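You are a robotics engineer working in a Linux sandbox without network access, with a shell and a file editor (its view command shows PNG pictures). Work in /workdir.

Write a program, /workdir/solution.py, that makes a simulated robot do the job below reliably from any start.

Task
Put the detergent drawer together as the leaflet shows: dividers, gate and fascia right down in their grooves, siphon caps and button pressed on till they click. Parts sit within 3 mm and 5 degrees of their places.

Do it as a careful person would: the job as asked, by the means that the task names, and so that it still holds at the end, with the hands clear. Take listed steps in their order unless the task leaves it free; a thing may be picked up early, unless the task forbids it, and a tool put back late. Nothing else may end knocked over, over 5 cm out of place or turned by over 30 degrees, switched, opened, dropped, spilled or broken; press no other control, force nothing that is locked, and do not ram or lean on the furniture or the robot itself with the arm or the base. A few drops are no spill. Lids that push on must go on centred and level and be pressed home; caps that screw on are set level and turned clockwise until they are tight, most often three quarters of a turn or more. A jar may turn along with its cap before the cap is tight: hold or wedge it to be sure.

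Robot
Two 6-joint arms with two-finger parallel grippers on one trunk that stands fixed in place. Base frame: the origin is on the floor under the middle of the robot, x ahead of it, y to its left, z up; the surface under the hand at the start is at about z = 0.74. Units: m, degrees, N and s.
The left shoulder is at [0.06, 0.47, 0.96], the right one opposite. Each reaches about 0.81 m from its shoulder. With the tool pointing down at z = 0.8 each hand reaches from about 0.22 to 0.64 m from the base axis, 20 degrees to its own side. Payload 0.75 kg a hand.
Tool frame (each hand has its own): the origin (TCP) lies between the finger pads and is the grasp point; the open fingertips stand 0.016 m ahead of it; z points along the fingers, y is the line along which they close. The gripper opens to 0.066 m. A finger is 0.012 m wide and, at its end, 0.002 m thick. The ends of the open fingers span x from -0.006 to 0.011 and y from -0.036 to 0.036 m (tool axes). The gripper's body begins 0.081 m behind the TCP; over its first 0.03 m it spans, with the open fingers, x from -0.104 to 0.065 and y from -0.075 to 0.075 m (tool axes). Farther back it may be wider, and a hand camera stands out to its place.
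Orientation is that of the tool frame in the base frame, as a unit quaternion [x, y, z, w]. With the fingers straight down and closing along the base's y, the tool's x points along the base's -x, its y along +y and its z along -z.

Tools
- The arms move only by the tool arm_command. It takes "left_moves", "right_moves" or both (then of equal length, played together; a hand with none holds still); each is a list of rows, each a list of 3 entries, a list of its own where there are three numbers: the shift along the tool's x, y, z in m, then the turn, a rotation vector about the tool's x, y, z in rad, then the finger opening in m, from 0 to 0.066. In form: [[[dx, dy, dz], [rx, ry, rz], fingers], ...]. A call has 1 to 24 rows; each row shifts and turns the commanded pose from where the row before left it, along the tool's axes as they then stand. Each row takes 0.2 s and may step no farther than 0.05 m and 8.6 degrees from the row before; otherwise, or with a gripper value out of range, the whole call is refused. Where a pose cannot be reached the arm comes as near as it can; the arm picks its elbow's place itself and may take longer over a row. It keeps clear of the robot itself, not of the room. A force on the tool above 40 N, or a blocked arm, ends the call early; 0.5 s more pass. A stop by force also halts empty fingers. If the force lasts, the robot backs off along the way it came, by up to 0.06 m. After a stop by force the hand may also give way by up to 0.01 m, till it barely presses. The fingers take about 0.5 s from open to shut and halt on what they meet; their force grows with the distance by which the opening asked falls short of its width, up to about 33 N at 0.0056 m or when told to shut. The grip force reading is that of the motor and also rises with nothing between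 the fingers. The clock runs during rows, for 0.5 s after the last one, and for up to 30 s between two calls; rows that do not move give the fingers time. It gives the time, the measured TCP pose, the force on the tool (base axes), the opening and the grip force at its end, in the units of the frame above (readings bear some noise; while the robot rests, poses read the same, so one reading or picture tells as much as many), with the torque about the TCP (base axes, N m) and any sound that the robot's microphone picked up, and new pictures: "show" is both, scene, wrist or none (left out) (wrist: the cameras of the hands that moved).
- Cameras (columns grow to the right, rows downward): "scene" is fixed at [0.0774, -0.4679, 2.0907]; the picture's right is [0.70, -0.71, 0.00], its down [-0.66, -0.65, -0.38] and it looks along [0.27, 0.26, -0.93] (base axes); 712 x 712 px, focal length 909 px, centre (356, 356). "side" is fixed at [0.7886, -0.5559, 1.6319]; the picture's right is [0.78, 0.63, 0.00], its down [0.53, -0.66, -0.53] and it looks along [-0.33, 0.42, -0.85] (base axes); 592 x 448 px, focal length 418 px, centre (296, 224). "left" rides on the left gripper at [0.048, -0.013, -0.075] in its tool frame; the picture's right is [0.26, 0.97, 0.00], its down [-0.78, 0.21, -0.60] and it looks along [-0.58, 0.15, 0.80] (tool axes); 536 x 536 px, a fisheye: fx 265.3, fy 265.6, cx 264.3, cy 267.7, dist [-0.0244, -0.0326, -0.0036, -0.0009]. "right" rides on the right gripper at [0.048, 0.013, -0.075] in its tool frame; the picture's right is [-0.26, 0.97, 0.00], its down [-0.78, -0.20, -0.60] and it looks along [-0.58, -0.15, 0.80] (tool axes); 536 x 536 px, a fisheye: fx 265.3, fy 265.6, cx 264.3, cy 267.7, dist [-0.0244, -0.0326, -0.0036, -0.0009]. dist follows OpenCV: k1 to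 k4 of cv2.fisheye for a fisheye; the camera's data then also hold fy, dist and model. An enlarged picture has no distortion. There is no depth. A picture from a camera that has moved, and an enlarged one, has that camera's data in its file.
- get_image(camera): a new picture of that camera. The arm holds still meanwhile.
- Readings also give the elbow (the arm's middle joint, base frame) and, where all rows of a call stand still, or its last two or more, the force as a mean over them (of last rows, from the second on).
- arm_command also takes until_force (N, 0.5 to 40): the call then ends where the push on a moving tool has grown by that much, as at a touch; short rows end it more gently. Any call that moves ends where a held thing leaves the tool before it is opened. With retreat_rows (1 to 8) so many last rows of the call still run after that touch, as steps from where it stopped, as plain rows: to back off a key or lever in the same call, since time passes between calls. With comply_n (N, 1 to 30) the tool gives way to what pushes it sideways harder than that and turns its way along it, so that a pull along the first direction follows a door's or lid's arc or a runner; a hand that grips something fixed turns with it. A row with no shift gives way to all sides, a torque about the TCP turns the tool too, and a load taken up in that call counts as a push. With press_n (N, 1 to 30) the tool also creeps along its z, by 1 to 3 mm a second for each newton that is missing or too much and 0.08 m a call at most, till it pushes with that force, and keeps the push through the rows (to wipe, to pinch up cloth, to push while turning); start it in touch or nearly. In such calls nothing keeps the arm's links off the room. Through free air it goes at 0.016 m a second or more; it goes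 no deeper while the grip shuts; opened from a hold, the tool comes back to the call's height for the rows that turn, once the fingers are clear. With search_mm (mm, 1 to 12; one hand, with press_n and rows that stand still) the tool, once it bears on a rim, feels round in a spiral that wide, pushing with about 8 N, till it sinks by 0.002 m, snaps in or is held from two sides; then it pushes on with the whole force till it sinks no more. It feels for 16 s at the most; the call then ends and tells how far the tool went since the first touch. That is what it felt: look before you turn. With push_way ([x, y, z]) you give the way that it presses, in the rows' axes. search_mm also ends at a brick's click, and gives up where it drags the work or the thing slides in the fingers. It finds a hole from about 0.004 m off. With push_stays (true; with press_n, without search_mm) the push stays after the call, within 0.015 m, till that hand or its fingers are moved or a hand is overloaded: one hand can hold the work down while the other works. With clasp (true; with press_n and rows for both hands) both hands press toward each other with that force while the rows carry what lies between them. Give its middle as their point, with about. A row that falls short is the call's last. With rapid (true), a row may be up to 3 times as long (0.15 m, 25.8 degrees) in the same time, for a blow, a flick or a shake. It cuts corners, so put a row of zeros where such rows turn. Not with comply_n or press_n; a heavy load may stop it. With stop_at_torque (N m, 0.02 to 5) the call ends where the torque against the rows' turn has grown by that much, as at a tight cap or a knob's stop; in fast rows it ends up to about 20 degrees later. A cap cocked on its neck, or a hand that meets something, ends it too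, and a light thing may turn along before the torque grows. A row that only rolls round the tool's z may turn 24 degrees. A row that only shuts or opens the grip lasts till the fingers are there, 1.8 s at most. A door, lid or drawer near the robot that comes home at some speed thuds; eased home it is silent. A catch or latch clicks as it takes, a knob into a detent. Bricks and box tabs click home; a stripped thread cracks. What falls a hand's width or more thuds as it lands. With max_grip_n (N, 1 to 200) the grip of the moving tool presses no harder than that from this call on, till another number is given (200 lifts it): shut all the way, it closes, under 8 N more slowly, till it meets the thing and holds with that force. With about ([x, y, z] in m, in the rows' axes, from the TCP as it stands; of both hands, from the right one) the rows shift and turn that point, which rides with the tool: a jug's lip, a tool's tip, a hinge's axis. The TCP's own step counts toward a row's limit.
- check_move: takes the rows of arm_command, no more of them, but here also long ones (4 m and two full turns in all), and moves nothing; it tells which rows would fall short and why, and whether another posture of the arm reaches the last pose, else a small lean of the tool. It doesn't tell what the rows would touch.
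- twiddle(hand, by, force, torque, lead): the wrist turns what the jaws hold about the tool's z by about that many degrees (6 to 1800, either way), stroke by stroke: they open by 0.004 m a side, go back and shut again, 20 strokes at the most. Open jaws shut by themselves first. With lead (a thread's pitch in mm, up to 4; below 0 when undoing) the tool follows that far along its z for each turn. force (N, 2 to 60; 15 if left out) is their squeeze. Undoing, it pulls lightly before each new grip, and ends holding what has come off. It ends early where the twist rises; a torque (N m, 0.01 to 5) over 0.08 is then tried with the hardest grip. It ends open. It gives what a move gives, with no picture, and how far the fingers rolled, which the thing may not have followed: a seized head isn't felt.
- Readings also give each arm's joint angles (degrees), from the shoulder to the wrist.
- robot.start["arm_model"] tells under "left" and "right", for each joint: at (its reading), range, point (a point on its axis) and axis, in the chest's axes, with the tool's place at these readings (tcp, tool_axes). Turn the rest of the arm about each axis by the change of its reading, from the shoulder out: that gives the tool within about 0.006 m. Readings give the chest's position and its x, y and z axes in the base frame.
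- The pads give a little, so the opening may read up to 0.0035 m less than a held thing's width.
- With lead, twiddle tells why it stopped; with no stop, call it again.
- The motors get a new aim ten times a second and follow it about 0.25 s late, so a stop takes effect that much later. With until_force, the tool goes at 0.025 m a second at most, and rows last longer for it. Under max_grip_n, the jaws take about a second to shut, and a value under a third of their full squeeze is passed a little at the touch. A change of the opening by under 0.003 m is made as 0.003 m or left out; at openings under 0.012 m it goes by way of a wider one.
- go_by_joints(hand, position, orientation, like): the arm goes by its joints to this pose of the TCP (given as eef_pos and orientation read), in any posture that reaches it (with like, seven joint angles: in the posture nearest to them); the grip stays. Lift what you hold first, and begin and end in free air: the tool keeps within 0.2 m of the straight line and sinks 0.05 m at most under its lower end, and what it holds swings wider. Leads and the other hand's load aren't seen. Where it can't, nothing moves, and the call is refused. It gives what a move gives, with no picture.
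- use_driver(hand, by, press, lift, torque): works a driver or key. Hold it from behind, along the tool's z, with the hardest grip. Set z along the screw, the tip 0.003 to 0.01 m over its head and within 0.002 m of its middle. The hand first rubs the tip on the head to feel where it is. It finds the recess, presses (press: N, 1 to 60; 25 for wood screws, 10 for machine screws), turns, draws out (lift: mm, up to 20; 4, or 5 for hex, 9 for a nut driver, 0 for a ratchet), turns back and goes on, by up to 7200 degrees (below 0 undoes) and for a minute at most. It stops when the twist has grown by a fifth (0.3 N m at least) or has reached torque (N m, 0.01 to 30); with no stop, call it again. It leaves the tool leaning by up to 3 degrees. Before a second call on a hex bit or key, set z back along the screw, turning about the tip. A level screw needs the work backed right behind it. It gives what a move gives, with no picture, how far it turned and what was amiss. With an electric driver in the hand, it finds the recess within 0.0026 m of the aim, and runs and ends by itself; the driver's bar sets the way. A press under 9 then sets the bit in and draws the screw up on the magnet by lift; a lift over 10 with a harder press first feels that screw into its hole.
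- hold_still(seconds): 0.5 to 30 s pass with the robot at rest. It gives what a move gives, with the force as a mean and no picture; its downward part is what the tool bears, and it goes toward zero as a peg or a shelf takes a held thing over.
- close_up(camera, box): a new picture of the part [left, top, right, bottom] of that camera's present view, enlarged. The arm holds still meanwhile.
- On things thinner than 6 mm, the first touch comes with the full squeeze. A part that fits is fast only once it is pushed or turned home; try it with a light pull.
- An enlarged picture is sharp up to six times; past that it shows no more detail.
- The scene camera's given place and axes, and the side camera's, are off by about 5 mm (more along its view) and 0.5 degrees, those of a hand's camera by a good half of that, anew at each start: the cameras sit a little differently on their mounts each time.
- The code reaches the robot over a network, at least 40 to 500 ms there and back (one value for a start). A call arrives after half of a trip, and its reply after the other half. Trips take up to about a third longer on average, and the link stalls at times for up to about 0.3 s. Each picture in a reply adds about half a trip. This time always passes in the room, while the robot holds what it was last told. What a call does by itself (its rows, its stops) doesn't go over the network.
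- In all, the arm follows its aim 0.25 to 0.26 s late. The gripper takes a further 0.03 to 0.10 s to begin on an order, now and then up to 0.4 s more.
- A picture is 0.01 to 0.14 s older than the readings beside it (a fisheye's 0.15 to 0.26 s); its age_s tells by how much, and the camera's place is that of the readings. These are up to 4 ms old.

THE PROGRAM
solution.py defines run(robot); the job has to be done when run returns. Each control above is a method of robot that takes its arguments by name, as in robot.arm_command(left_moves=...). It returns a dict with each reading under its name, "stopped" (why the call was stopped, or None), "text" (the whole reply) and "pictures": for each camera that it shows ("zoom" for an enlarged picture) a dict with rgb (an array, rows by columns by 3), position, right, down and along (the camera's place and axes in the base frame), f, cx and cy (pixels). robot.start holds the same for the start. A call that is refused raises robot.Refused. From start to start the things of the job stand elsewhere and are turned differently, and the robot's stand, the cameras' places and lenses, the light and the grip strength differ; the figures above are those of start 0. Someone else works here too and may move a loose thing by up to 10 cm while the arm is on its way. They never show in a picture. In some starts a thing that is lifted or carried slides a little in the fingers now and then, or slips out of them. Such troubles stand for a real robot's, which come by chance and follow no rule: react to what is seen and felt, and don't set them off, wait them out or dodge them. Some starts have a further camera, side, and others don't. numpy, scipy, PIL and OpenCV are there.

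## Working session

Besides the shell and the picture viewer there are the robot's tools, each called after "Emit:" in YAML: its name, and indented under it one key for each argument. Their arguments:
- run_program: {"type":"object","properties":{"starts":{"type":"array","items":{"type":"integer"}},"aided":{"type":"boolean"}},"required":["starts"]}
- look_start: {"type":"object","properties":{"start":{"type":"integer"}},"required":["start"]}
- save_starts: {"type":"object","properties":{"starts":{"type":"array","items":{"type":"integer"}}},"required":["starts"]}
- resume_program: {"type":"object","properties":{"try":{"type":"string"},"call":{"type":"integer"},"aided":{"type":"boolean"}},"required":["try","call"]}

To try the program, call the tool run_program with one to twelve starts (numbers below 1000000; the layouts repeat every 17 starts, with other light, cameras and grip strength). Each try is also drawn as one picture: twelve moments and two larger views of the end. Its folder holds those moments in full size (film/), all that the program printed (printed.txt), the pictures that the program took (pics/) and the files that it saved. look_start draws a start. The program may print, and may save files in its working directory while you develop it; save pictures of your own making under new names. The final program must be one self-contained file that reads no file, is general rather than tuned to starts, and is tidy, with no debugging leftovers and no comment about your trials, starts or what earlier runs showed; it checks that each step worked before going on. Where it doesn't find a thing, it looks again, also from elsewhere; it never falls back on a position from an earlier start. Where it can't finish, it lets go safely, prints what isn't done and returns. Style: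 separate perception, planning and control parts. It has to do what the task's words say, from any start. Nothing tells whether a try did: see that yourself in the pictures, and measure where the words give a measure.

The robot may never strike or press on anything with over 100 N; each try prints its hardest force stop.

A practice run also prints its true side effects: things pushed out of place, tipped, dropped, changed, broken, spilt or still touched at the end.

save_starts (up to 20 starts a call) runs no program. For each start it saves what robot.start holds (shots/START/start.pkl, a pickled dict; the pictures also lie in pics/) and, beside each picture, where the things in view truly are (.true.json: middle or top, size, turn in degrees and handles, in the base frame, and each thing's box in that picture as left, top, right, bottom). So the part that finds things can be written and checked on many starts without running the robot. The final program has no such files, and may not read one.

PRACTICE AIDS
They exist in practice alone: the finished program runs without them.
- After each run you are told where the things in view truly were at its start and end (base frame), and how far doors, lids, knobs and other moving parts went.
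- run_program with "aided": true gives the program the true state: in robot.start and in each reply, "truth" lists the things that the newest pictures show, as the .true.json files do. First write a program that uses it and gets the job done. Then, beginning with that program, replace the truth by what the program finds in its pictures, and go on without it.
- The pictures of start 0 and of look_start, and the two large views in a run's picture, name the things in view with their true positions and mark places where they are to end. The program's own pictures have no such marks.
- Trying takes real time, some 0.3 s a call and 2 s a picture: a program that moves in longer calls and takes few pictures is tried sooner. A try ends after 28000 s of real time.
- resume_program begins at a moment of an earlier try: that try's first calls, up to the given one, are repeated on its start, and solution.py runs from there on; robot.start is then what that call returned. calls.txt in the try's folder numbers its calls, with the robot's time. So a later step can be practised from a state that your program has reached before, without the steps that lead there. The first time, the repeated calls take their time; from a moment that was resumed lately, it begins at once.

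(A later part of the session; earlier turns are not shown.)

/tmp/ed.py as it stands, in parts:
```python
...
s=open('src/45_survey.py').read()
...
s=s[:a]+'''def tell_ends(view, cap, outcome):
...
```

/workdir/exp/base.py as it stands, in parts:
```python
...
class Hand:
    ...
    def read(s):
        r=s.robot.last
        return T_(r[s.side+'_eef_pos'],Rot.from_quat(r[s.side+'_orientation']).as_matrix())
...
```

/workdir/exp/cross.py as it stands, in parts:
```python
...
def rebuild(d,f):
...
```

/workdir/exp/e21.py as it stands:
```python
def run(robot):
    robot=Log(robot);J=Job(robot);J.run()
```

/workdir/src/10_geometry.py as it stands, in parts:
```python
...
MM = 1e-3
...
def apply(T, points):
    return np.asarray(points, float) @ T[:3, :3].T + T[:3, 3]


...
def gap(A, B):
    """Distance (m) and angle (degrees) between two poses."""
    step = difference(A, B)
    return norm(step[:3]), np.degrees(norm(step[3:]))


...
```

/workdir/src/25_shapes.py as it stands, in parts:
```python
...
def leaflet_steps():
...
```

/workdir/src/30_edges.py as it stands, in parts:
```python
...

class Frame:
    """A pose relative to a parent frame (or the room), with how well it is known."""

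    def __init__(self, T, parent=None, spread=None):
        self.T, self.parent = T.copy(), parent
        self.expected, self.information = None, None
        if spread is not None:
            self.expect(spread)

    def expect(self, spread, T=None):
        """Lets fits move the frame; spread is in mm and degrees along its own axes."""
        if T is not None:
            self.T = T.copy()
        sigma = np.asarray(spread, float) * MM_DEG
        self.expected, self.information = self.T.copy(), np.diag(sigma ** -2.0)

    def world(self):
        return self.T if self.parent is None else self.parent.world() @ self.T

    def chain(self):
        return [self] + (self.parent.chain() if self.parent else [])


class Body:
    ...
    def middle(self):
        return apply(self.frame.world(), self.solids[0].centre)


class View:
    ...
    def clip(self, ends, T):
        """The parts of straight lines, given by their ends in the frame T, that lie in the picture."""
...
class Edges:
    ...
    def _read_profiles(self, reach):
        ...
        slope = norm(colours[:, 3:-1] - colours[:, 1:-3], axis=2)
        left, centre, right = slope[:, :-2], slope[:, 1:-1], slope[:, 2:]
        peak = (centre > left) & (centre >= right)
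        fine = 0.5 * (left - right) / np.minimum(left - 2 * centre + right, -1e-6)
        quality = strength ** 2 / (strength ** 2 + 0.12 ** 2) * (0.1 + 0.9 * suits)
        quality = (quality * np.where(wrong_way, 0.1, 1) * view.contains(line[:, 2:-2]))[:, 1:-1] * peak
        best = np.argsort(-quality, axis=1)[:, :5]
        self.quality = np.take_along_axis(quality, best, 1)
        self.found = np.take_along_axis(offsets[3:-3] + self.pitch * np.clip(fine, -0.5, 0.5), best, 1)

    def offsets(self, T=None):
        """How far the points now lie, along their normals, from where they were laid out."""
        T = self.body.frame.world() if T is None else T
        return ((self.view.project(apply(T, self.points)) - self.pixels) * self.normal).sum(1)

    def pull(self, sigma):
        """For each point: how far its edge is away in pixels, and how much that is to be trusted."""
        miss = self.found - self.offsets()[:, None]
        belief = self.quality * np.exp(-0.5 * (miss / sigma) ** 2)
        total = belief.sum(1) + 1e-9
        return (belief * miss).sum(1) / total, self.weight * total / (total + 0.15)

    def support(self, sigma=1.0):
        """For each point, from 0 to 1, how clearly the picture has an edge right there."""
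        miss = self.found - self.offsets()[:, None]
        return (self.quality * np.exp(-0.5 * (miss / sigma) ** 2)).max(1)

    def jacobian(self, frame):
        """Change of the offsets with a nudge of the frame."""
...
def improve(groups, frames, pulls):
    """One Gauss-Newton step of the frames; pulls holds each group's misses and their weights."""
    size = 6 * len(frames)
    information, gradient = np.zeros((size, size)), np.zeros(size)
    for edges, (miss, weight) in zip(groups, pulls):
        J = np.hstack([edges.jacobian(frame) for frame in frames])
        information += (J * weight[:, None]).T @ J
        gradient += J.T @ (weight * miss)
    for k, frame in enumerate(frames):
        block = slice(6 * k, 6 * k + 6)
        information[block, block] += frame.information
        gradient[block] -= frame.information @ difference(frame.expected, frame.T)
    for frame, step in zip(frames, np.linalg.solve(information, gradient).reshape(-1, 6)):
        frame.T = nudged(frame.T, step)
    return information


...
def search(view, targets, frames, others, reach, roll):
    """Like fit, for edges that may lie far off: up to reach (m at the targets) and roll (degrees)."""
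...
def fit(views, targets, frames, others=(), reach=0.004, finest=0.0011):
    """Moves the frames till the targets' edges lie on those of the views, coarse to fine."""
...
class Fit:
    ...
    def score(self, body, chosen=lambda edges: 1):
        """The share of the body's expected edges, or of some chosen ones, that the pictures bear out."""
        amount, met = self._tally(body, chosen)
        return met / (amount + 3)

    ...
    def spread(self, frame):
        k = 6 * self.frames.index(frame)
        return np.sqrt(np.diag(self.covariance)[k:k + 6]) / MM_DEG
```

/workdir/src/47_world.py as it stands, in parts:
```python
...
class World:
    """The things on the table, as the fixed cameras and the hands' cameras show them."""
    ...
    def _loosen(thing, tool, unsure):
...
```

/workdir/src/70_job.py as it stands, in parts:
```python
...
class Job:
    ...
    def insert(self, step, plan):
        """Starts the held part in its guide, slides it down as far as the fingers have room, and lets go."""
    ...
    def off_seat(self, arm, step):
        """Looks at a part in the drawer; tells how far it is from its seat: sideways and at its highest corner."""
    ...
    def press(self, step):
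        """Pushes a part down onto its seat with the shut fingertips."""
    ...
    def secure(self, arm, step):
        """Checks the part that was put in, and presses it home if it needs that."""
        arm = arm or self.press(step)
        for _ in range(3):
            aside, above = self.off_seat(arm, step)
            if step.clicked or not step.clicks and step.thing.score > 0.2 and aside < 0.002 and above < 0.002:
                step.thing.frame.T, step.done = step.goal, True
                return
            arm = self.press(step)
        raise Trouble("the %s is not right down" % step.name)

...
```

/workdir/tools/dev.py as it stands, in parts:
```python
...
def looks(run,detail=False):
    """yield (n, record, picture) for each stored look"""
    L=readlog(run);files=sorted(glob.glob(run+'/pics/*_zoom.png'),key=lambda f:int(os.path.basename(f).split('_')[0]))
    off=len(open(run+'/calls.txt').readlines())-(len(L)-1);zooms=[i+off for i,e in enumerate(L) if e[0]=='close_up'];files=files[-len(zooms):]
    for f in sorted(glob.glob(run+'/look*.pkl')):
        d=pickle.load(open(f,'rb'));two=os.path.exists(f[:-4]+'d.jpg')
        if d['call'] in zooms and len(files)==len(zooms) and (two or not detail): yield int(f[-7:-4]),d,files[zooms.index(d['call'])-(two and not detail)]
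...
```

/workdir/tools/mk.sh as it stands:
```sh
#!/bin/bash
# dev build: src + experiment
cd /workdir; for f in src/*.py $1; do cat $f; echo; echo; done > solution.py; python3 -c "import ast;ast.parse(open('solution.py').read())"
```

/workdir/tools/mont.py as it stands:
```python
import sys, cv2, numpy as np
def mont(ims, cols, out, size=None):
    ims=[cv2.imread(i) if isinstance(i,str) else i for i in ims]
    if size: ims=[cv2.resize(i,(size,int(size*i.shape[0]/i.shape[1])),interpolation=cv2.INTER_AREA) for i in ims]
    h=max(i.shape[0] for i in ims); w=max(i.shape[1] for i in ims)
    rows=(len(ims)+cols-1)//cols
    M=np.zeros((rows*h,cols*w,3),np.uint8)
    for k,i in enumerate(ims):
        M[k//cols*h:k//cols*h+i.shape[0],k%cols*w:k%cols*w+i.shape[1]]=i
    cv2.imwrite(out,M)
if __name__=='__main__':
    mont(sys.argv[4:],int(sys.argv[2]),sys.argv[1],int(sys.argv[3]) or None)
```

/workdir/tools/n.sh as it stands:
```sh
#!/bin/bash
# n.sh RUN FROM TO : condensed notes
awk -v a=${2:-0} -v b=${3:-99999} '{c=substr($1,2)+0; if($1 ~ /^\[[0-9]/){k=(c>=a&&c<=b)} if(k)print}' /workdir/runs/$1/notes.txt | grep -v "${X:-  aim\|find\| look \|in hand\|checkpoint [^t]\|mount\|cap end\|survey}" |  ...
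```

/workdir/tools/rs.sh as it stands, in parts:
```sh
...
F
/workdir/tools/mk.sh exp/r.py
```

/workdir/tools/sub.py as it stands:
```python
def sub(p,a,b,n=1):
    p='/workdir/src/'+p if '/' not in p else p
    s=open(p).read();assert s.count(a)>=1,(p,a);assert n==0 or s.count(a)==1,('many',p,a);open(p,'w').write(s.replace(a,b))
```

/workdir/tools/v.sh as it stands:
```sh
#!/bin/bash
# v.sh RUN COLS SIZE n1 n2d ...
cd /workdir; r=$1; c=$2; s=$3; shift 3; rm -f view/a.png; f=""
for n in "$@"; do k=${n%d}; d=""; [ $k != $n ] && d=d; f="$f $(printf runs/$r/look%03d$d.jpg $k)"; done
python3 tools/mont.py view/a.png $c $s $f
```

```bash
cd /workdir; X="  aim\|find\|in hand\|checkpoint [^t]" tools/n.sh 033_start8 500 600 | cut -c1-150 | head -50
```

```text
[504 1051s] next fascia -1.6 -1.6 best -1.6
[508 1064s] look 139 [ 0.54 0.05 -0.11 -0.09 -0.06 0.08] drawe:0.68 divid:0.83 fasci:0.56
[508 1064s] take fascia left -1.41 lean 22.0 [-6. 6.03 69.24] 0.012 0.013
[511 1069s] look 140 [-0.28 0.32 0.05 0. 0.1 -0.08] divid:0.78 fasci:0.62
[513 1072s] look 141 [ 0.27 0.28 0.27 -0.12 0.03 -0.02] divid:0.80 fasci:0.46
[516 1079s] gripped [0.4 0.41 0.04] 0.011
[519 1082s] look 142 [ 0.23 0.32 -0.2 0.15 -0.22 0.01] divid:0.83 fasci:0.69
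[522 1087s] look 143 [ 2.22 -0.52 0.38 -0.31 -0.79 0.02] drawe:0.74 gate:0.57 long :0.44 sipho:0.72 divid:0.82 cover:0.49 butto:0.48 fasci:0.80
[522 1087s] rel [ -8.69 -21.59 22.19 -6.76 -22.26 35.04] 9.4
[525 1092s] look 144 [-1.59 -0.42 0.06 0.14 0.42 0. ] drawe:0.73 gate:0.70 long :0.33 divid:0.86 cover:0.49 fasci:0.82
[525 1092s] rel [-2.34 -7.71 6.8 -0.73 -7.92 13.83] 5.0
[531 1104s] look 145 [-0.16 -0.09 -0.27 0.06 0.13 0.02] drawe:0.74 gate:0.71 long :0.37 divid:0.85 cover:0.47 fasci:0.83
[531 1104s] rel [-4.09 -5.61 4.26 -2.42 -5.78 10.73] 1.3
[534 1109s] look 146 [ 0.32 -0.06 -0.47 0.07 0. 0.08] drawe:0.74 gate:0.69 long :0.45 short:0.13 divid:0.85 cover:0.46 fasci:0.81
[534 1109s] rel [ -0.47 0.97 -13.33 -0.44 0.78 -6.46] 8.6
[534 1109s] down 0.000
[537 1115s] look 147 [ 0.33 0.44 0.46 0.08 -0.05 0. ] drawe:0.77 gate:0.73 long :0.53 divid:0.81 cover:0.60 fasci:0.83
[537 1115s] rel [ -0.68 0.53 -46.15 -0.72 0.53 -45.3 ] 36.9
[540 1121s] look 148 [-0.04 -1.07 -0.76 -0.06 0.07 0.15] drawe:0.72 gate:0.67 long :0.36 divid:0.78 cover:0.45 fasci:0.85
[540 1121s] off seat fascia 0.85 [-0.3 0.16 2.54] 3.150
[543 1128s] look 149 [-0.52 -0.45 -0.13 -0.1 0.32 -0.11] drawe:0.63 gate:0.70 long :0.46 short:0.20 divid:0.74 cover:0.66 fasci:0.79
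[543 1128s] off seat fascia 0.79 [-0.5 0.31 4.45] 5.474
[545 1132s] look 150 [ 0.31 0.16 0.09 0.02 -0.02 0.01] drawe:0.57 gate:0.77 long :0.50 short:0.22 divid:0.72 cover:0.57 fasci:0.75
[547 1138s] pressed 6 0.0 [ 0.45 -0.05 -6.42] [-0.37 0.79 6.99]
[551 1143s] look 151 [-0.61 -0.2 -0.37 -0.05 0.02 0.05] drawe:0.64 gate:0.73 long :0.46 short:0.18 divid:0.75 cover:0.62 fasci:0.73
[551 1143s] off seat fascia 0.73 [-0.39 0.27 4.39] 5.151
[554 1149s] heights [ 39.06 39.65 31.96 2.57 -10.38 -20.09]
[554 1149s] look 152 [ 0.03 -0.05 -0.26 0.08 0.07 -0.05] drawe:0.62 gate:0.67 long :0.46 short:0.15 divid:0.76 cover:0.61 fasci:0.80
[554 1149s] off seat fascia 0.8 [-0.55 0.39 5.72] 7.594
[556 1153s] look 153 [-0.01 -0.6 -0.02 -0.15 0.22 -0.03] drawe:0.59 gate:0.76 long :0.51 short:0.26 divid:0.71 cover:0.65 fasci:0.67
[558 1159s] pressed 6 0.0 [ 0.64 -1.05 -6.93] [ 0.15 -0.08 8.02]
[562 1164s] look 154 [ 0.03 0.33 -0.23 -0.06 0.01 0.02] drawe:0.65 gate:0.70 long :0.46 short:0.19 divid:0.74 cover:0.61 fasci:0.78
[562 1164s] off seat fascia 0.78 [-0.5 0.32 4.86] 5.959
[565 1170s] look 155 [-0.01 -0.11 -0.4 0.12 0.05 -0.02] drawe:0.66 gate:0.71 long :0.46 short:0.19 divid:0.76 cover:0.62 fasci:0.79
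[565 1170s] off seat fascia 0.79 [-0.35 0.29 4.5 ] 5.583
[567 1174s] look 156 [ 0.15 -0. 0.5 0.05 0.09 0.01] drawe:0.60 gate:0.76 long :0.51 short:0.23 divid:0.75 cover:0.64 fasci:0.71
[569 1180s] pressed 6 0.0 [ 0.54 -0.81 -8.59] [0.26 0.58 7.67]
[572 1185s] TROUBLE the fascia is not right down
[572 1185s] checkpoint trouble
[581 1194s] survey [('drawer', (0.57)), ('gate', (0.76)), ('cap', 0.0), ('long divider', (0.51)), ('short divider', (0.23)), ('short divider', 0.0), (
[584 1211s] look 157 [-0.24 0.05 -1.06 -0.01 0.19 0.05] drawe:0.63 gate:0.69 long :0.46 short:0.22 cover:0.61 fasci:0.80 divid:0.74
[584 1211s] off seat fascia 0.8 [-0.47 0.26 5.2 ] 6.387
[586 1216s] look 158 [ 0.37 -0.25 0.01 -0.05 0.11 -0.03] drawe:0.57 gate:0.77 long :0.51 short:0.26 cover:0.63 fasci:0.71 divid:0.70
[588 1222s] pressed 6 0.0 [-0.22 0.51 -8.44] [-0.37 0.82 6.84]
[592 1227s] look 159 [-0.32 0.29 -0.62 0.15 0.11 -0.02] drawe:0.63 gate:0.72 long :0.48 short:0.19 cover:0.61 fasci:0.77 divid:0.77
[592 1227s] off seat fascia 0.77 [-0.49 0.37 5.28] 6.435
[595 1232s] look 160 [-0.16 0.02 -0.32 0.08 0.06 -0.05] drawe:0.65 gate:0.71 long :0.46 short:0.17 cover:0.62 fasci:0.76 divid:0.76
[595 1232s] off seat fascia 0.76 [-0.5 0.27 4.43] 5.358
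[597 1236s] look 161 [ 0.03 -0.37 -0.25 0.01 0.04 0. ] drawe:0.58 gate:0.77 long :0.51 short:0.22 cover:0.62 fasci:0.75 divid:0.74
[600 1245s] pressed 6 0.0 [ 1.08 -1.72 -5.34] [-0.05 0.38 8.02]
```

```bash
cd /workdir; tools/v.sh 033_start8 2 800 148 151
```

```text
(no output)
```

View /workdir/view/a.png

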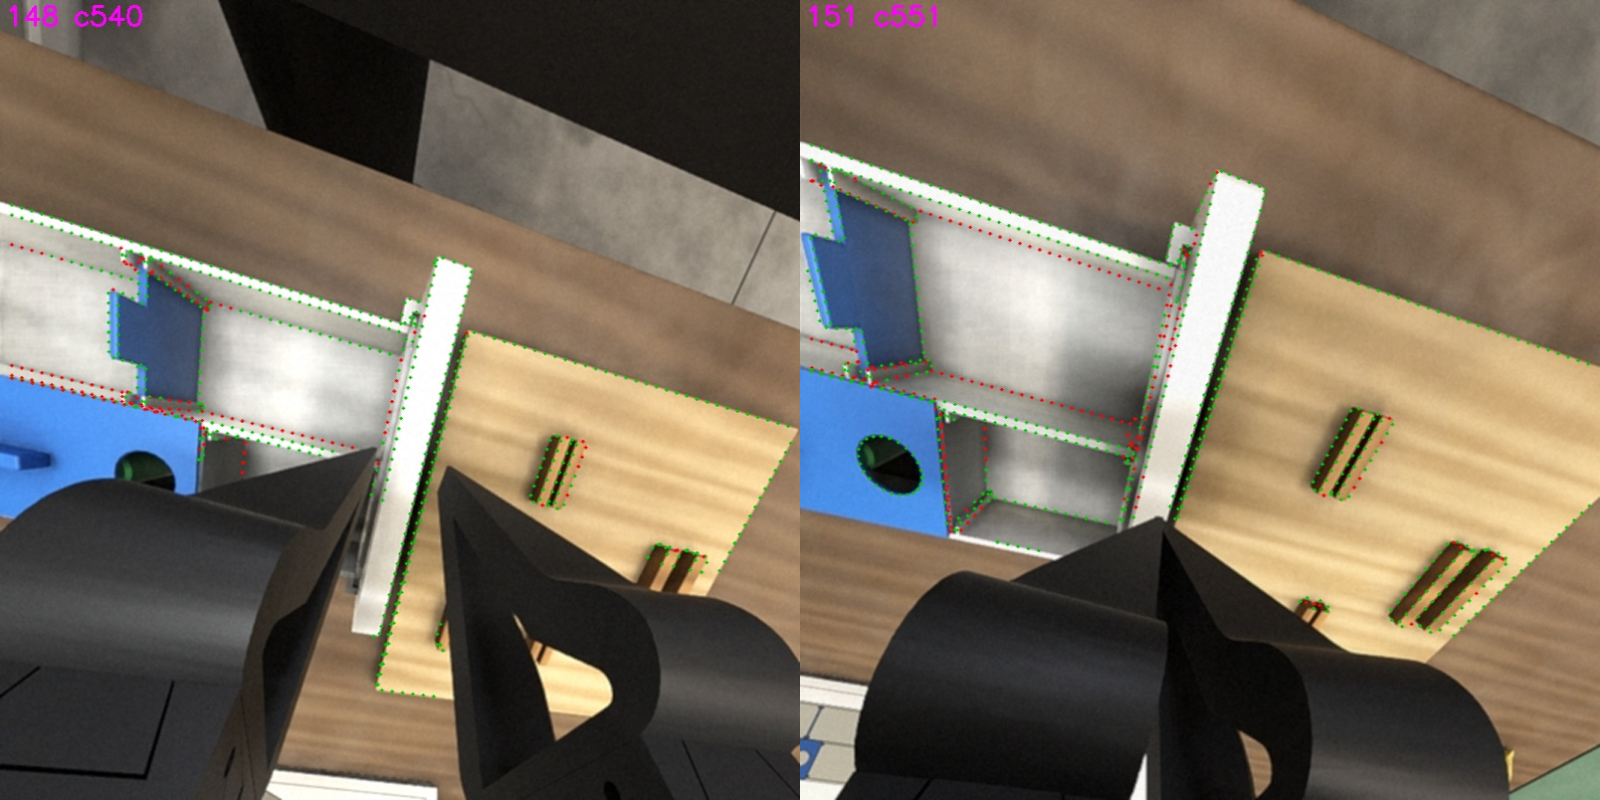

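```bash
cd /workdir; sed -n 1,30p exp/cross.py
```

```text
import sys,time;sys.path.insert(0,'tools')
from dev import *
globals().update(load_src('47'))
def rebuild(d,f):
    tool=Frame(d['tool']);cam=Frame(inverse(d['tool'])@d['camera'],tool)
    v=View(pic(f),cam);v.blockers=[Body(finger_shapes(d['width']),tool)]
    th=[]
    for name,T,h,s in d['things']:
        t=Thing(name,T);t.held,t.seated=h,s;th.append(t)
    D=[t for t in th if t.name=='drawer']
    for t in th:
        if t.held: t.attach(tool,inverse(tool.T)@t.pose())
        elif t.seated and D: t.attach(D[0].frame,inverse(D[0].pose())@t.pose())
    return tool,v,th,D and D[0]
if __name__=='__main__':
  for run in sys.argv[1:]:
    for n,d,f in looks(run):
        if n%3: continue
        tool,v,th,D=rebuild(d,f)
        if not D or D.held: continue
        T=D.frame.T;out=[];t0=time.time()
        for dx in (0,-3,3,-6,6,-9,9,-12,12):
            D.frame.T=T@pose((dx*MM,0,0));D.loosen(2,.05,.1,.5)
            o=fit([v],[t for t in th if D.frame in t.frame.chain()],[D.frame],th,0.002,0.002)
            out.append((o.merit(D),difference(T,D.frame.T)[0]/MM,o.score(D),o.score(D,lambda e:np.abs(e.along[:,0])<.5),o._tally(D,lambda e:np.abs(e.along[:,0])<.5)[0]))
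        out=np.array(out);b=out[:,0].argmax();riv=out[np.abs(out[:,1]-out[b,1])>1.5]
        if out[0,4]>10: print(run[-7:],n,'here',out[0].round(2),'best',out[b].round(2) if abs(out[b,1]-out[0,1])>1 else '', 'rival',riv[riv[:,0].argmax()][[0,1,3]].round(2) if len(riv) else '',round(time.time()-t0,1))
```

```bash
cd /workdir; cp src/30_edges.py /tmp/30_edges.bak; cat > /tmp/e.py <<'E'
import sys; sys.path.insert(0,'/workdir/tools')
from sub import sub
sub('30_edges.py','''        self.found = np.take_along_axis(offsets[3:-3] + self.pitch * np.clip(fine, -0.5, 0.5), best, 1)
''','''        self.found = np.take_along_axis(offsets[3:-3] + self.pitch * np.clip(fine, -0.5, 0.5), best, 1)
        self.rise = np.take_along_axis(np.tanh(2 * change.mean(2))[:, 1:-1], best, 1)
''')
sub('30_edges.py','''    def support(self, sigma=1.0):''','''    def bloom(self):
        """How glare, which makes the brighter side look wider, moves each point's edge."""
        return np.take_along_axis(self.rise, np.abs(self.found - self.offsets()[:, None]).argmin(1)[:, None], 1)[:, 0]

    def support(self, sigma=1.0):''')
sub('30_edges.py','''        J = np.hstack([edges.jacobian(frame) for frame in frames])
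        information += (J * weight[:, None]).T @ J
        gradient += J.T @ (weight * miss)
''','''        J, bloom = np.hstack([edges.jacobian(frame) for frame in frames]), edges.bloom()
        weighted = (J * weight[:, None]).T
        weighted = weighted - np.outer(weighted @ bloom, weight * bloom) / (weight @ bloom ** 2 + BLOOM[0] ** -2)
        information += weighted @ J
        gradient += weighted @ miss
''')
sub('30_edges.py','''

class Frame:''','''BLOOM = [1.0]


class Frame:''')
E
python3 /tmp/e.py
cat > exp/bloom.py <<'E'
import sys,re;sys.path.insert(0,'tools');sys.path.insert(0,'exp')
from cross import *
steps=leaflet_steps()
for run in sys.argv[1:]:
    N=open(run+'/notes.txt').read().splitlines()
    want={}
    for a,b in zip(N,N[1:]):
        m=re.search(r'off seat (.*?) \d',b)
        if m and ' look ' in a: want[int(a.split()[3])]=m.group(1)
    cnt={}
    for n,d,f in looks(run):
        if n not in want: continue
        name=want[n];cnt[name]=cnt.get(name,0)+1
        if cnt[name]>6 or name in('cap','button'): continue
        out=[]
        for B in (1e-3,1.0):
            BLOOM[0]=B
            tool,v,th,D=rebuild(d,f)
            c=[t for t in th if t.name==name and t.seated]
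            if not c or not D: break
            t=min(c,key=lambda t:norm((t.middle()-tool.T[:3,3])[:2]))
            goal=min((s.seat@tw for s in steps if s.name==name for tw in t.kind.twins),key=lambda g:gap(g,t.frame.T)[0]*1000+gap(g,t.frame.T)[1])
            for o in th:
                if o.name=='fascia' and o.seated or o is t: o.frame.T=goal if o is t else steps[-1].seat
            tool.expect((1.5,1.5,1.5,.5,.5,.5));mov=[o for o in th if not o.seated or o is t]
            for o in mov: World._loosen(o,tool,o is t or o is D)
            o=fit([v],th,[tool]+[o.frame for o in mov],(),0.003,0.0008)
            mv=apply(t.frame.T,t.kind.corners)-apply(goal,t.kind.corners)
            g=[g for g in o.groups if g.body is t]
            bl=0
            if g:
                g=g[0];m,w=g.pull(1.5);b=g.bloom();bl=(w*b)@m/((w*b)@b+1e-9)
            out.append('z %5.1f max %5.1f sd %.1f sc %.2f bloom %5.2f tool dz %4.1f'%(mv[:,2].mean()/MM,mv[:,2].max()/MM,o.spread(t.frame)[2],o.score(t),bl,(tool.T[2,3]-d['tool'][2,3])/MM))
        print(run[-11:],n,name[:6],' | '.join(out))
E
python3 exp/bloom.py runs/033_start8 runs/032_start0 runs/031_start5 runs/031_start18 runs/031_start8 runs/030_start17 runs/030_start19 2>&1 | tail -60
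```

```text
/033_start8 148 fascia z   2.6 max   3.2 sd 0.6 sc 0.85 bloom -0.26 tool dz  0.1 | z   1.4 max   1.7 sd 0.7 sc 0.77 bloom -1.16 tool dz -0.1
/033_start8 149 fascia z   4.4 max   5.5 sd 0.8 sc 0.79 bloom -0.25 tool dz  0.0 | z   3.2 max   3.6 sd 1.2 sc 0.75 bloom -0.45 tool dz  0.0
/033_start8 151 fascia z   4.4 max   5.2 sd 0.8 sc 0.74 bloom -0.18 tool dz  0.0 | z   3.5 max   3.8 sd 1.2 sc 0.73 bloom -0.43 tool dz -0.0
/033_start8 152 fascia z   5.1 max   6.4 sd 0.8 sc 0.80 bloom -0.23 tool dz  0.0 | z   3.7 max   4.2 sd 1.2 sc 0.78 bloom -0.48 tool dz -0.0
/033_start8 154 fascia z   4.9 max   6.0 sd 0.8 sc 0.78 bloom -0.22 tool dz  0.0 | z   3.1 max   3.4 sd 1.2 sc 0.74 bloom -0.51 tool dz -0.0
/033_start8 155 fascia z   4.5 max   5.6 sd 0.8 sc 0.79 bloom -0.18 tool dz  0.0 | z   2.9 max   3.3 sd 1.2 sc 0.75 bloom -0.49 tool dz -0.0
/032_start0 121 fascia z   1.2 max   1.5 sd 0.4 sc 0.62 bloom -0.12 tool dz  0.0 | z   0.7 max   0.9 sd 0.6 sc 0.61 bloom -0.33 tool dz  0.0
/031_start5 15 long d z   0.6 max   1.2 sd 0.7 sc 0.49 bloom -0.14 tool dz -0.0 | z   0.5 max   1.0 sd 0.7 sc 0.49 bloom -0.20 tool dz -0.1
/031_start5 29 short  z  -0.1 max   0.1 sd 0.6 sc 0.55 bloom -0.18 tool dz  0.0 | z  -0.1 max   0.1 sd 0.6 sc 0.55 bloom -0.18 tool dz -0.0
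/031_start5 43 short  z   0.2 max   0.4 sd 0.5 sc 0.71 bloom -0.23 tool dz  0.0 | z   0.2 max   0.4 sd 0.5 sc 0.72 bloom -0.26 tool dz  0.0
/031_start5 57 gate z  -0.4 max  -0.3 sd 0.9 sc 0.48 bloom  0.03 tool dz  0.0 | z  -0.4 max  -0.3 sd 0.9 sc 0.48 bloom  0.08 tool dz  0.1
/031_start5 96 cover z   1.8 max   2.4 sd 0.5 sc 0.76 bloom -0.16 tool dz -0.1 | z   1.5 max   1.9 sd 0.6 sc 0.76 bloom -0.23 tool dz  0.0
/031_start5 97 cover z   0.6 max   1.4 sd 0.3 sc 0.76 bloom  0.01 tool dz  0.0 | z   0.6 max   1.4 sd 0.3 sc 0.76 bloom  0.09 tool dz  0.0
/031_start5 99 cover z   0.1 max   0.3 sd 0.3 sc 0.79 bloom -0.03 tool dz  0.0 | z   0.1 max   0.3 sd 0.3 sc 0.79 bloom -0.06 tool dz -0.0
/031_start5 147 fascia z   1.2 max   1.9 sd 0.4 sc 0.55 bloom -0.24 tool dz  0.0 | z   0.7 max   1.3 sd 0.4 sc 0.52 bloom -0.91 tool dz -0.1
031_start18 10 long d z  -0.3 max   0.0 sd 0.5 sc 0.51 bloom -0.15 tool dz  0.0 | z  -0.3 max   0.0 sd 0.5 sc 0.51 bloom -0.19 tool dz  0.0
031_start18 20 short  z  -0.1 max   0.0 sd 0.6 sc 0.55 bloom -0.26 tool dz -0.0 | z  -0.1 max   0.1 sd 0.6 sc 0.55 bloom -0.25 tool dz -0.0
031_start18 30 short  z   0.2 max   0.3 sd 0.8 sc 0.45 bloom -0.27 tool dz -0.0 | z   0.1 max   0.3 sd 0.8 sc 0.46 bloom -0.27 tool dz -0.1
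031_start18 83 cover z   0.4 max   0.7 sd 0.7 sc 0.76 bloom  0.05 tool dz -0.0 | z   0.5 max   0.8 sd 0.7 sc 0.76 bloom  0.07 tool dz  0.0
031_start18 112 fascia z   1.1 max   2.0 sd 0.4 sc 0.66 bloom -0.17 tool dz -0.1 | z   0.5 max   1.2 sd 0.5 sc 0.66 bloom -0.39 tool dz -0.3
031_start18 113 fascia z   3.2 max   3.9 sd 1.0 sc 0.73 bloom -0.19 tool dz  0.1 | z   1.7 max   2.2 sd 1.3 sc 0.71 bloom -0.46 tool dz -0.5
031_start18 115 fascia z   3.0 max   3.9 sd 1.0 sc 0.75 bloom -0.13 tool dz  0.0 | z   1.2 max   1.6 sd 1.5 sc 0.72 bloom -0.49 tool dz -0.5
031_start18 116 fascia z   2.4 max   3.0 sd 1.0 sc 0.73 bloom -0.17 tool dz  0.0 | z   1.0 max   1.4 sd 1.4 sc 0.71 bloom -0.47 tool dz -0.4
031_start18 118 fascia z   2.4 max   3.3 sd 1.0 sc 0.73 bloom -0.17 tool dz -0.3 | z   1.1 max   1.7 sd 1.3 sc 0.71 bloom -0.43 tool dz -0.6
031_start18 119 fascia z   1.7 max   2.2 sd 1.0 sc 0.73 bloom -0.15 tool dz -0.2 | z   0.7 max   1.1 sd 1.3 sc 0.72 bloom -0.38 tool dz -0.4
/031_start8 15 long d z   0.9 max   1.7 sd 1.0 sc 0.76 bloom -0.03 tool dz -0.0 | z   1.0 max   2.0 sd 1.0 sc 0.76 bloom -0.03 tool dz  0.0
/031_start8 34 short  z   0.6 max   0.7 sd 3.0 sc 0.51 bloom -0.12 tool dz -0.1 | z   0.8 max   0.9 sd 3.0 sc 0.51 bloom -0.11 tool dz -0.1
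/031_start8 48 short  z   0.0 max   0.2 sd 0.8 sc 0.53 bloom -0.25 tool dz  0.0 | z   0.0 max   0.2 sd 0.8 sc 0.53 bloom -0.31 tool dz -0.0
/031_start8 58 gate z   0.2 max   0.4 sd 1.8 sc 0.44 bloom -0.71 tool dz  0.0 | z   0.4 max   0.6 sd 1.8 sc 0.46 bloom -1.18 tool dz  0.1
/031_start8 116 cover z   1.5 max   2.2 sd 0.6 sc 0.81 bloom  0.05 tool dz  0.0 | z   1.4 max   2.1 sd 0.6 sc 0.81 bloom  0.04 tool dz  0.1
/031_start8 117 cover z  -0.2 max   0.1 sd 0.3 sc 0.79 bloom  0.10 tool dz  0.1 | z  -0.3 max  -0.0 sd 0.3 sc 0.79 bloom  0.13 tool dz  0.0
/031_start8 119 cover z   0.2 max   0.3 sd 0.3 sc 0.77 bloom -0.03 tool dz  0.1 | z   0.2 max   0.3 sd 0.3 sc 0.76 bloom -0.10 tool dz  0.0
/031_start8 158 fascia z   2.3 max   2.6 sd 0.4 sc 0.72 bloom -0.30 tool dz  0.0 | z   1.8 max   2.5 sd 0.5 sc 0.72 bloom -0.46 tool dz -0.0
/031_start8 159 fascia z   2.8 max   3.1 sd 0.8 sc 0.73 bloom -0.10 tool dz -0.0 | z   2.1 max   2.2 sd 1.3 sc 0.72 bloom -0.25 tool dz -0.0
/031_start8 161 fascia z   3.9 max   5.0 sd 0.8 sc 0.81 bloom -0.18 tool dz -0.1 | z   2.5 max   2.9 sd 1.2 sc 0.79 bloom -0.46 tool dz -0.1
/031_start8 162 fascia z   4.4 max   5.7 sd 0.8 sc 0.81 bloom -0.19 tool dz  0.0 | z   2.8 max   3.4 sd 1.2 sc 0.79 bloom -0.50 tool dz  0.0
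/031_start8 164 fascia z   4.0 max   5.1 sd 0.8 sc 0.77 bloom -0.20 tool dz -0.0 | z   2.5 max   3.0 sd 1.2 sc 0.76 bloom -0.44 tool dz -0.1
/031_start8 165 fascia z   4.2 max   5.6 sd 0.8 sc 0.80 bloom -0.24 tool dz -0.0 | z   2.5 max   3.0 sd 1.1 sc 0.75 bloom -0.55 tool dz -0.0
030_start17 12 long d z  -0.1 max   0.2 sd 1.1 sc 0.60 bloom -0.22 tool dz  0.0 | z  -0.2 max   0.2 sd 1.1 sc 0.60 bloom -0.29 tool dz  0.0
030_start17 27 short  z  -0.0 max   0.2 sd 0.8 sc 0.47 bloom  0.40 tool dz  0.0 | z  -0.1 max   0.1 sd 0.8 sc 0.47 bloom  0.39 tool dz -0.0
030_start17 43 short  z  -0.1 max   0.1 sd 0.6 sc 0.54 bloom -0.11 tool dz -0.0 | z  -0.1 max   0.1 sd 0.6 sc 0.54 bloom -0.12 tool dz -0.0
030_start17 57 gate z  -0.3 max  -0.1 sd 0.5 sc 0.42 bloom -0.35 tool dz  0.0 | z  -0.2 max  -0.1 sd 0.5 sc 0.41 bloom -0.43 tool dz  0.0
030_start17 98 cover z   2.5 max   3.8 sd 0.7 sc 0.77 bloom -0.28 tool dz  0.0 | z   2.2 max   2.9 sd 0.8 sc 0.76 bloom -0.50 tool dz  0.2
030_start17 99 cover z  -0.3 max  -0.2 sd 0.5 sc 0.76 bloom  0.01 tool dz -0.0 | z  -0.1 max  -0.0 sd 0.5 sc 0.76 bloom  0.00 tool dz  0.1
030_start17 101 cover z  -0.3 max  -0.1 sd 0.5 sc 0.76 bloom  0.03 tool dz  0.0 | z  -0.1 max  -0.0 sd 0.5 sc 0.76 bloom  0.00 tool dz  0.1
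030_start17 143 fascia z   7.1 max   7.5 sd 1.6 sc 0.55 bloom -0.42 tool dz -0.0 | z   3.5 max   3.6 sd 0.9 sc 0.56 bloom -1.63 tool dz -0.0
030_start17 144 fascia z   3.7 max   4.0 sd 0.9 sc 0.58 bloom  0.02 tool dz -0.0 | z   3.7 max   4.1 sd 1.0 sc 0.58 bloom  0.01 tool dz -0.1
030_start17 146 fascia z  -2.5 max  -0.5 sd 1.0 sc 0.33 bloom -0.30 tool dz  0.2 | z  -2.9 max  -2.1 sd 1.0 sc 0.27 bloom -1.31 tool dz  0.1
030_start19 38 long d z   1.2 max   5.2 sd 1.2 sc 0.40 bloom -0.13 tool dz -0.0 | z   0.8 max   4.8 sd 1.3 sc 0.40 bloom -0.19 tool dz -0.1
030_start19 39 long d z  -1.3 max  -1.1 sd 0.6 sc 0.58 bloom -0.15 tool dz -0.0 | z  -1.3 max  -1.2 sd 0.6 sc 0.58 bloom -0.19 tool dz -0.0
030_start19 41 long d z  -0.2 max   0.7 sd 0.6 sc 0.55 bloom -0.13 tool dz -0.0 | z  -0.5 max   0.7 sd 0.5 sc 0.54 bloom -0.19 tool dz  0.0
030_start19 55 short  z   0.1 max   0.3 sd 0.7 sc 0.50 bloom -0.17 tool dz  0.0 | z   0.1 max   0.2 sd 0.7 sc 0.50 bloom -0.15 tool dz  0.0
030_start19 79 short  z   0.2 max   0.3 sd 0.7 sc 0.66 bloom -0.26 tool dz -0.0 | z   0.1 max   0.1 sd 0.7 sc 0.71 bloom -0.27 tool dz -0.0
030_start19 93 gate z   3.7 max   3.7 sd 2.7 sc 0.45 bloom -0.37 tool dz -0.0 | z   3.7 max   3.7 sd 2.8 sc 0.45 bloom -0.39 tool dz -0.0
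030_start19 94 gate z  -1.0 max  -1.0 sd 1.3 sc 0.62 bloom -0.25 tool dz -0.1 | z  -0.9 max  -0.9 sd 1.4 sc 0.61 bloom -0.26 tool dz -0.1
030_start19 96 gate z  -0.3 max  -0.2 sd 1.2 sc 0.48 bloom -0.19 tool dz -0.1 | z  -0.3 max  -0.3 sd 1.2 sc 0.49 bloom -0.18 tool dz -0.0
030_start19 133 cover z  -0.1 max   0.3 sd 0.7 sc 0.85 bloom  0.28 tool dz -0.2 | z   0.0 max   0.2 sd 0.7 sc 0.84 bloom  0.35 tool dz -0.0
030_start19 170 fascia z   1.1 max   2.2 sd 0.5 sc 0.66 bloom -0.35 tool dz -0.1 | z   0.4 max   1.1 sd 0.6 sc 0.65 bloom -0.65 tool dz -0.1
030_start19 171 fascia z   1.5 max   1.7 sd 1.0 sc 0.68 bloom  0.00 tool dz -0.1 | z   1.1 max   1.3 sd 1.2 sc 0.68 bloom -0.07 tool dz -0.3
030_start19 173 fascia z   0.6 max   0.9 sd 0.9 sc 0.68 bloom -0.03 tool dz -0.2 | z   0.2 max   0.4 sd 1.1 sc 0.68 bloom -0.13 tool dz -0.4
```

```bash
cd /workdir; cp /tmp/30_edges.bak src/30_edges.py; cat > /tmp/e.py <<'E'
import sys; sys.path.insert(0,'/workdir/tools')
from sub import sub
sub('70_job.py','''        """Checks the part that was put in, and presses it home if it needs that."""
        arm = arm or self.press(step)
        for _ in range(3):
            aside, above = self.off_seat(arm, step)
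            if step.clicked or not step.clicks and step.thing.score > 0.2 and aside < 0.002 and above < 0.002:
''','''        """Checks the part that was put in, and presses it home if it needs that.

        Seen from above, a plate's height is known only roughly; in doubt it is pressed.
        """
        arm = arm or self.press(step)
        for limit in (0.002, *[max(0.002, 0.16 * step.entry)] * 2):
            aside, above = self.off_seat(arm, step)
            if step.clicked or not step.clicks and step.thing.score > 0.2 and aside < 0.002 and above < limit:
''')
E
python3 /tmp/e.py; X="  aim\|find\|in hand\|checkpoint [^t]\|mount\| look " tools/n.sh 031_start8 | grep -n -B12 -A6 "not where" | cut -c1-200 | head -70
```

```text
82-[246 516s] next cap -15.9 -13.7 best -13.6
83-[253 537s] lengthwise -1.805 [ 14.93 18.78 -9.43 -7.76 -10.26 -7.15 -10.45 -6.52 -12.36 -5.37 -11.95]
84-[253 537s] cap end 40 0.92 0.39 1.0 1.1
85-[253 537s] take cap right -1.81 lean 0.0 [11. 0. 26.2] 0.016 0.013
86-[259 549s] cap end 40 0.8 0.27 0.3 1.17
87-[261 553s] gripped [ 0.51 0.38 -0.06] 0.015
88-[264 556s] set down at [ 0.58 -0.31 0.75] [1. 0. 0.]
89-[273 576s] cap end 40 0.69 0.28 0.23 1.17
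90-[273 576s] next cap -5.1 -5.0 best -4.6
91-[287 611s] cap end 0 0.49 0.39 0.72 0.62
92-[290 617s] cap end 0 0.5 0.46 0.74 1.17
93-[290 617s] take cap right -3.98 lean 34.0 [ 8.13 -0. 36.92] 0.016 0.013
94:[294 629s] TROUBLE the cap is not where it was
95-[294 629s] checkpoint trouble
96-[304 642s] cap end 0 0.92 0.38 0.35 -0.12
97-[304 642s] survey [('drawer', (0.63)), ('gate', 0.0), ('cap', 0.0), ('long divider', 0.0), ('short divider', 0.0), ('short divider', 0.0), ('siphon board', (0.71)), ('div
98-[304 642s] next cap -9.1 -9.1 best -8.9
99-[311 669s] cap end 40 0.89 0.36 1.0 1.1
100-[311 669s] take cap right -1.03 lean 5.0 [11.27 0. 27.66] 0.016 0.013
```

```bash
cd /workdir
tools/mk.sh exp/e21.py
```

```text
(no output)
```

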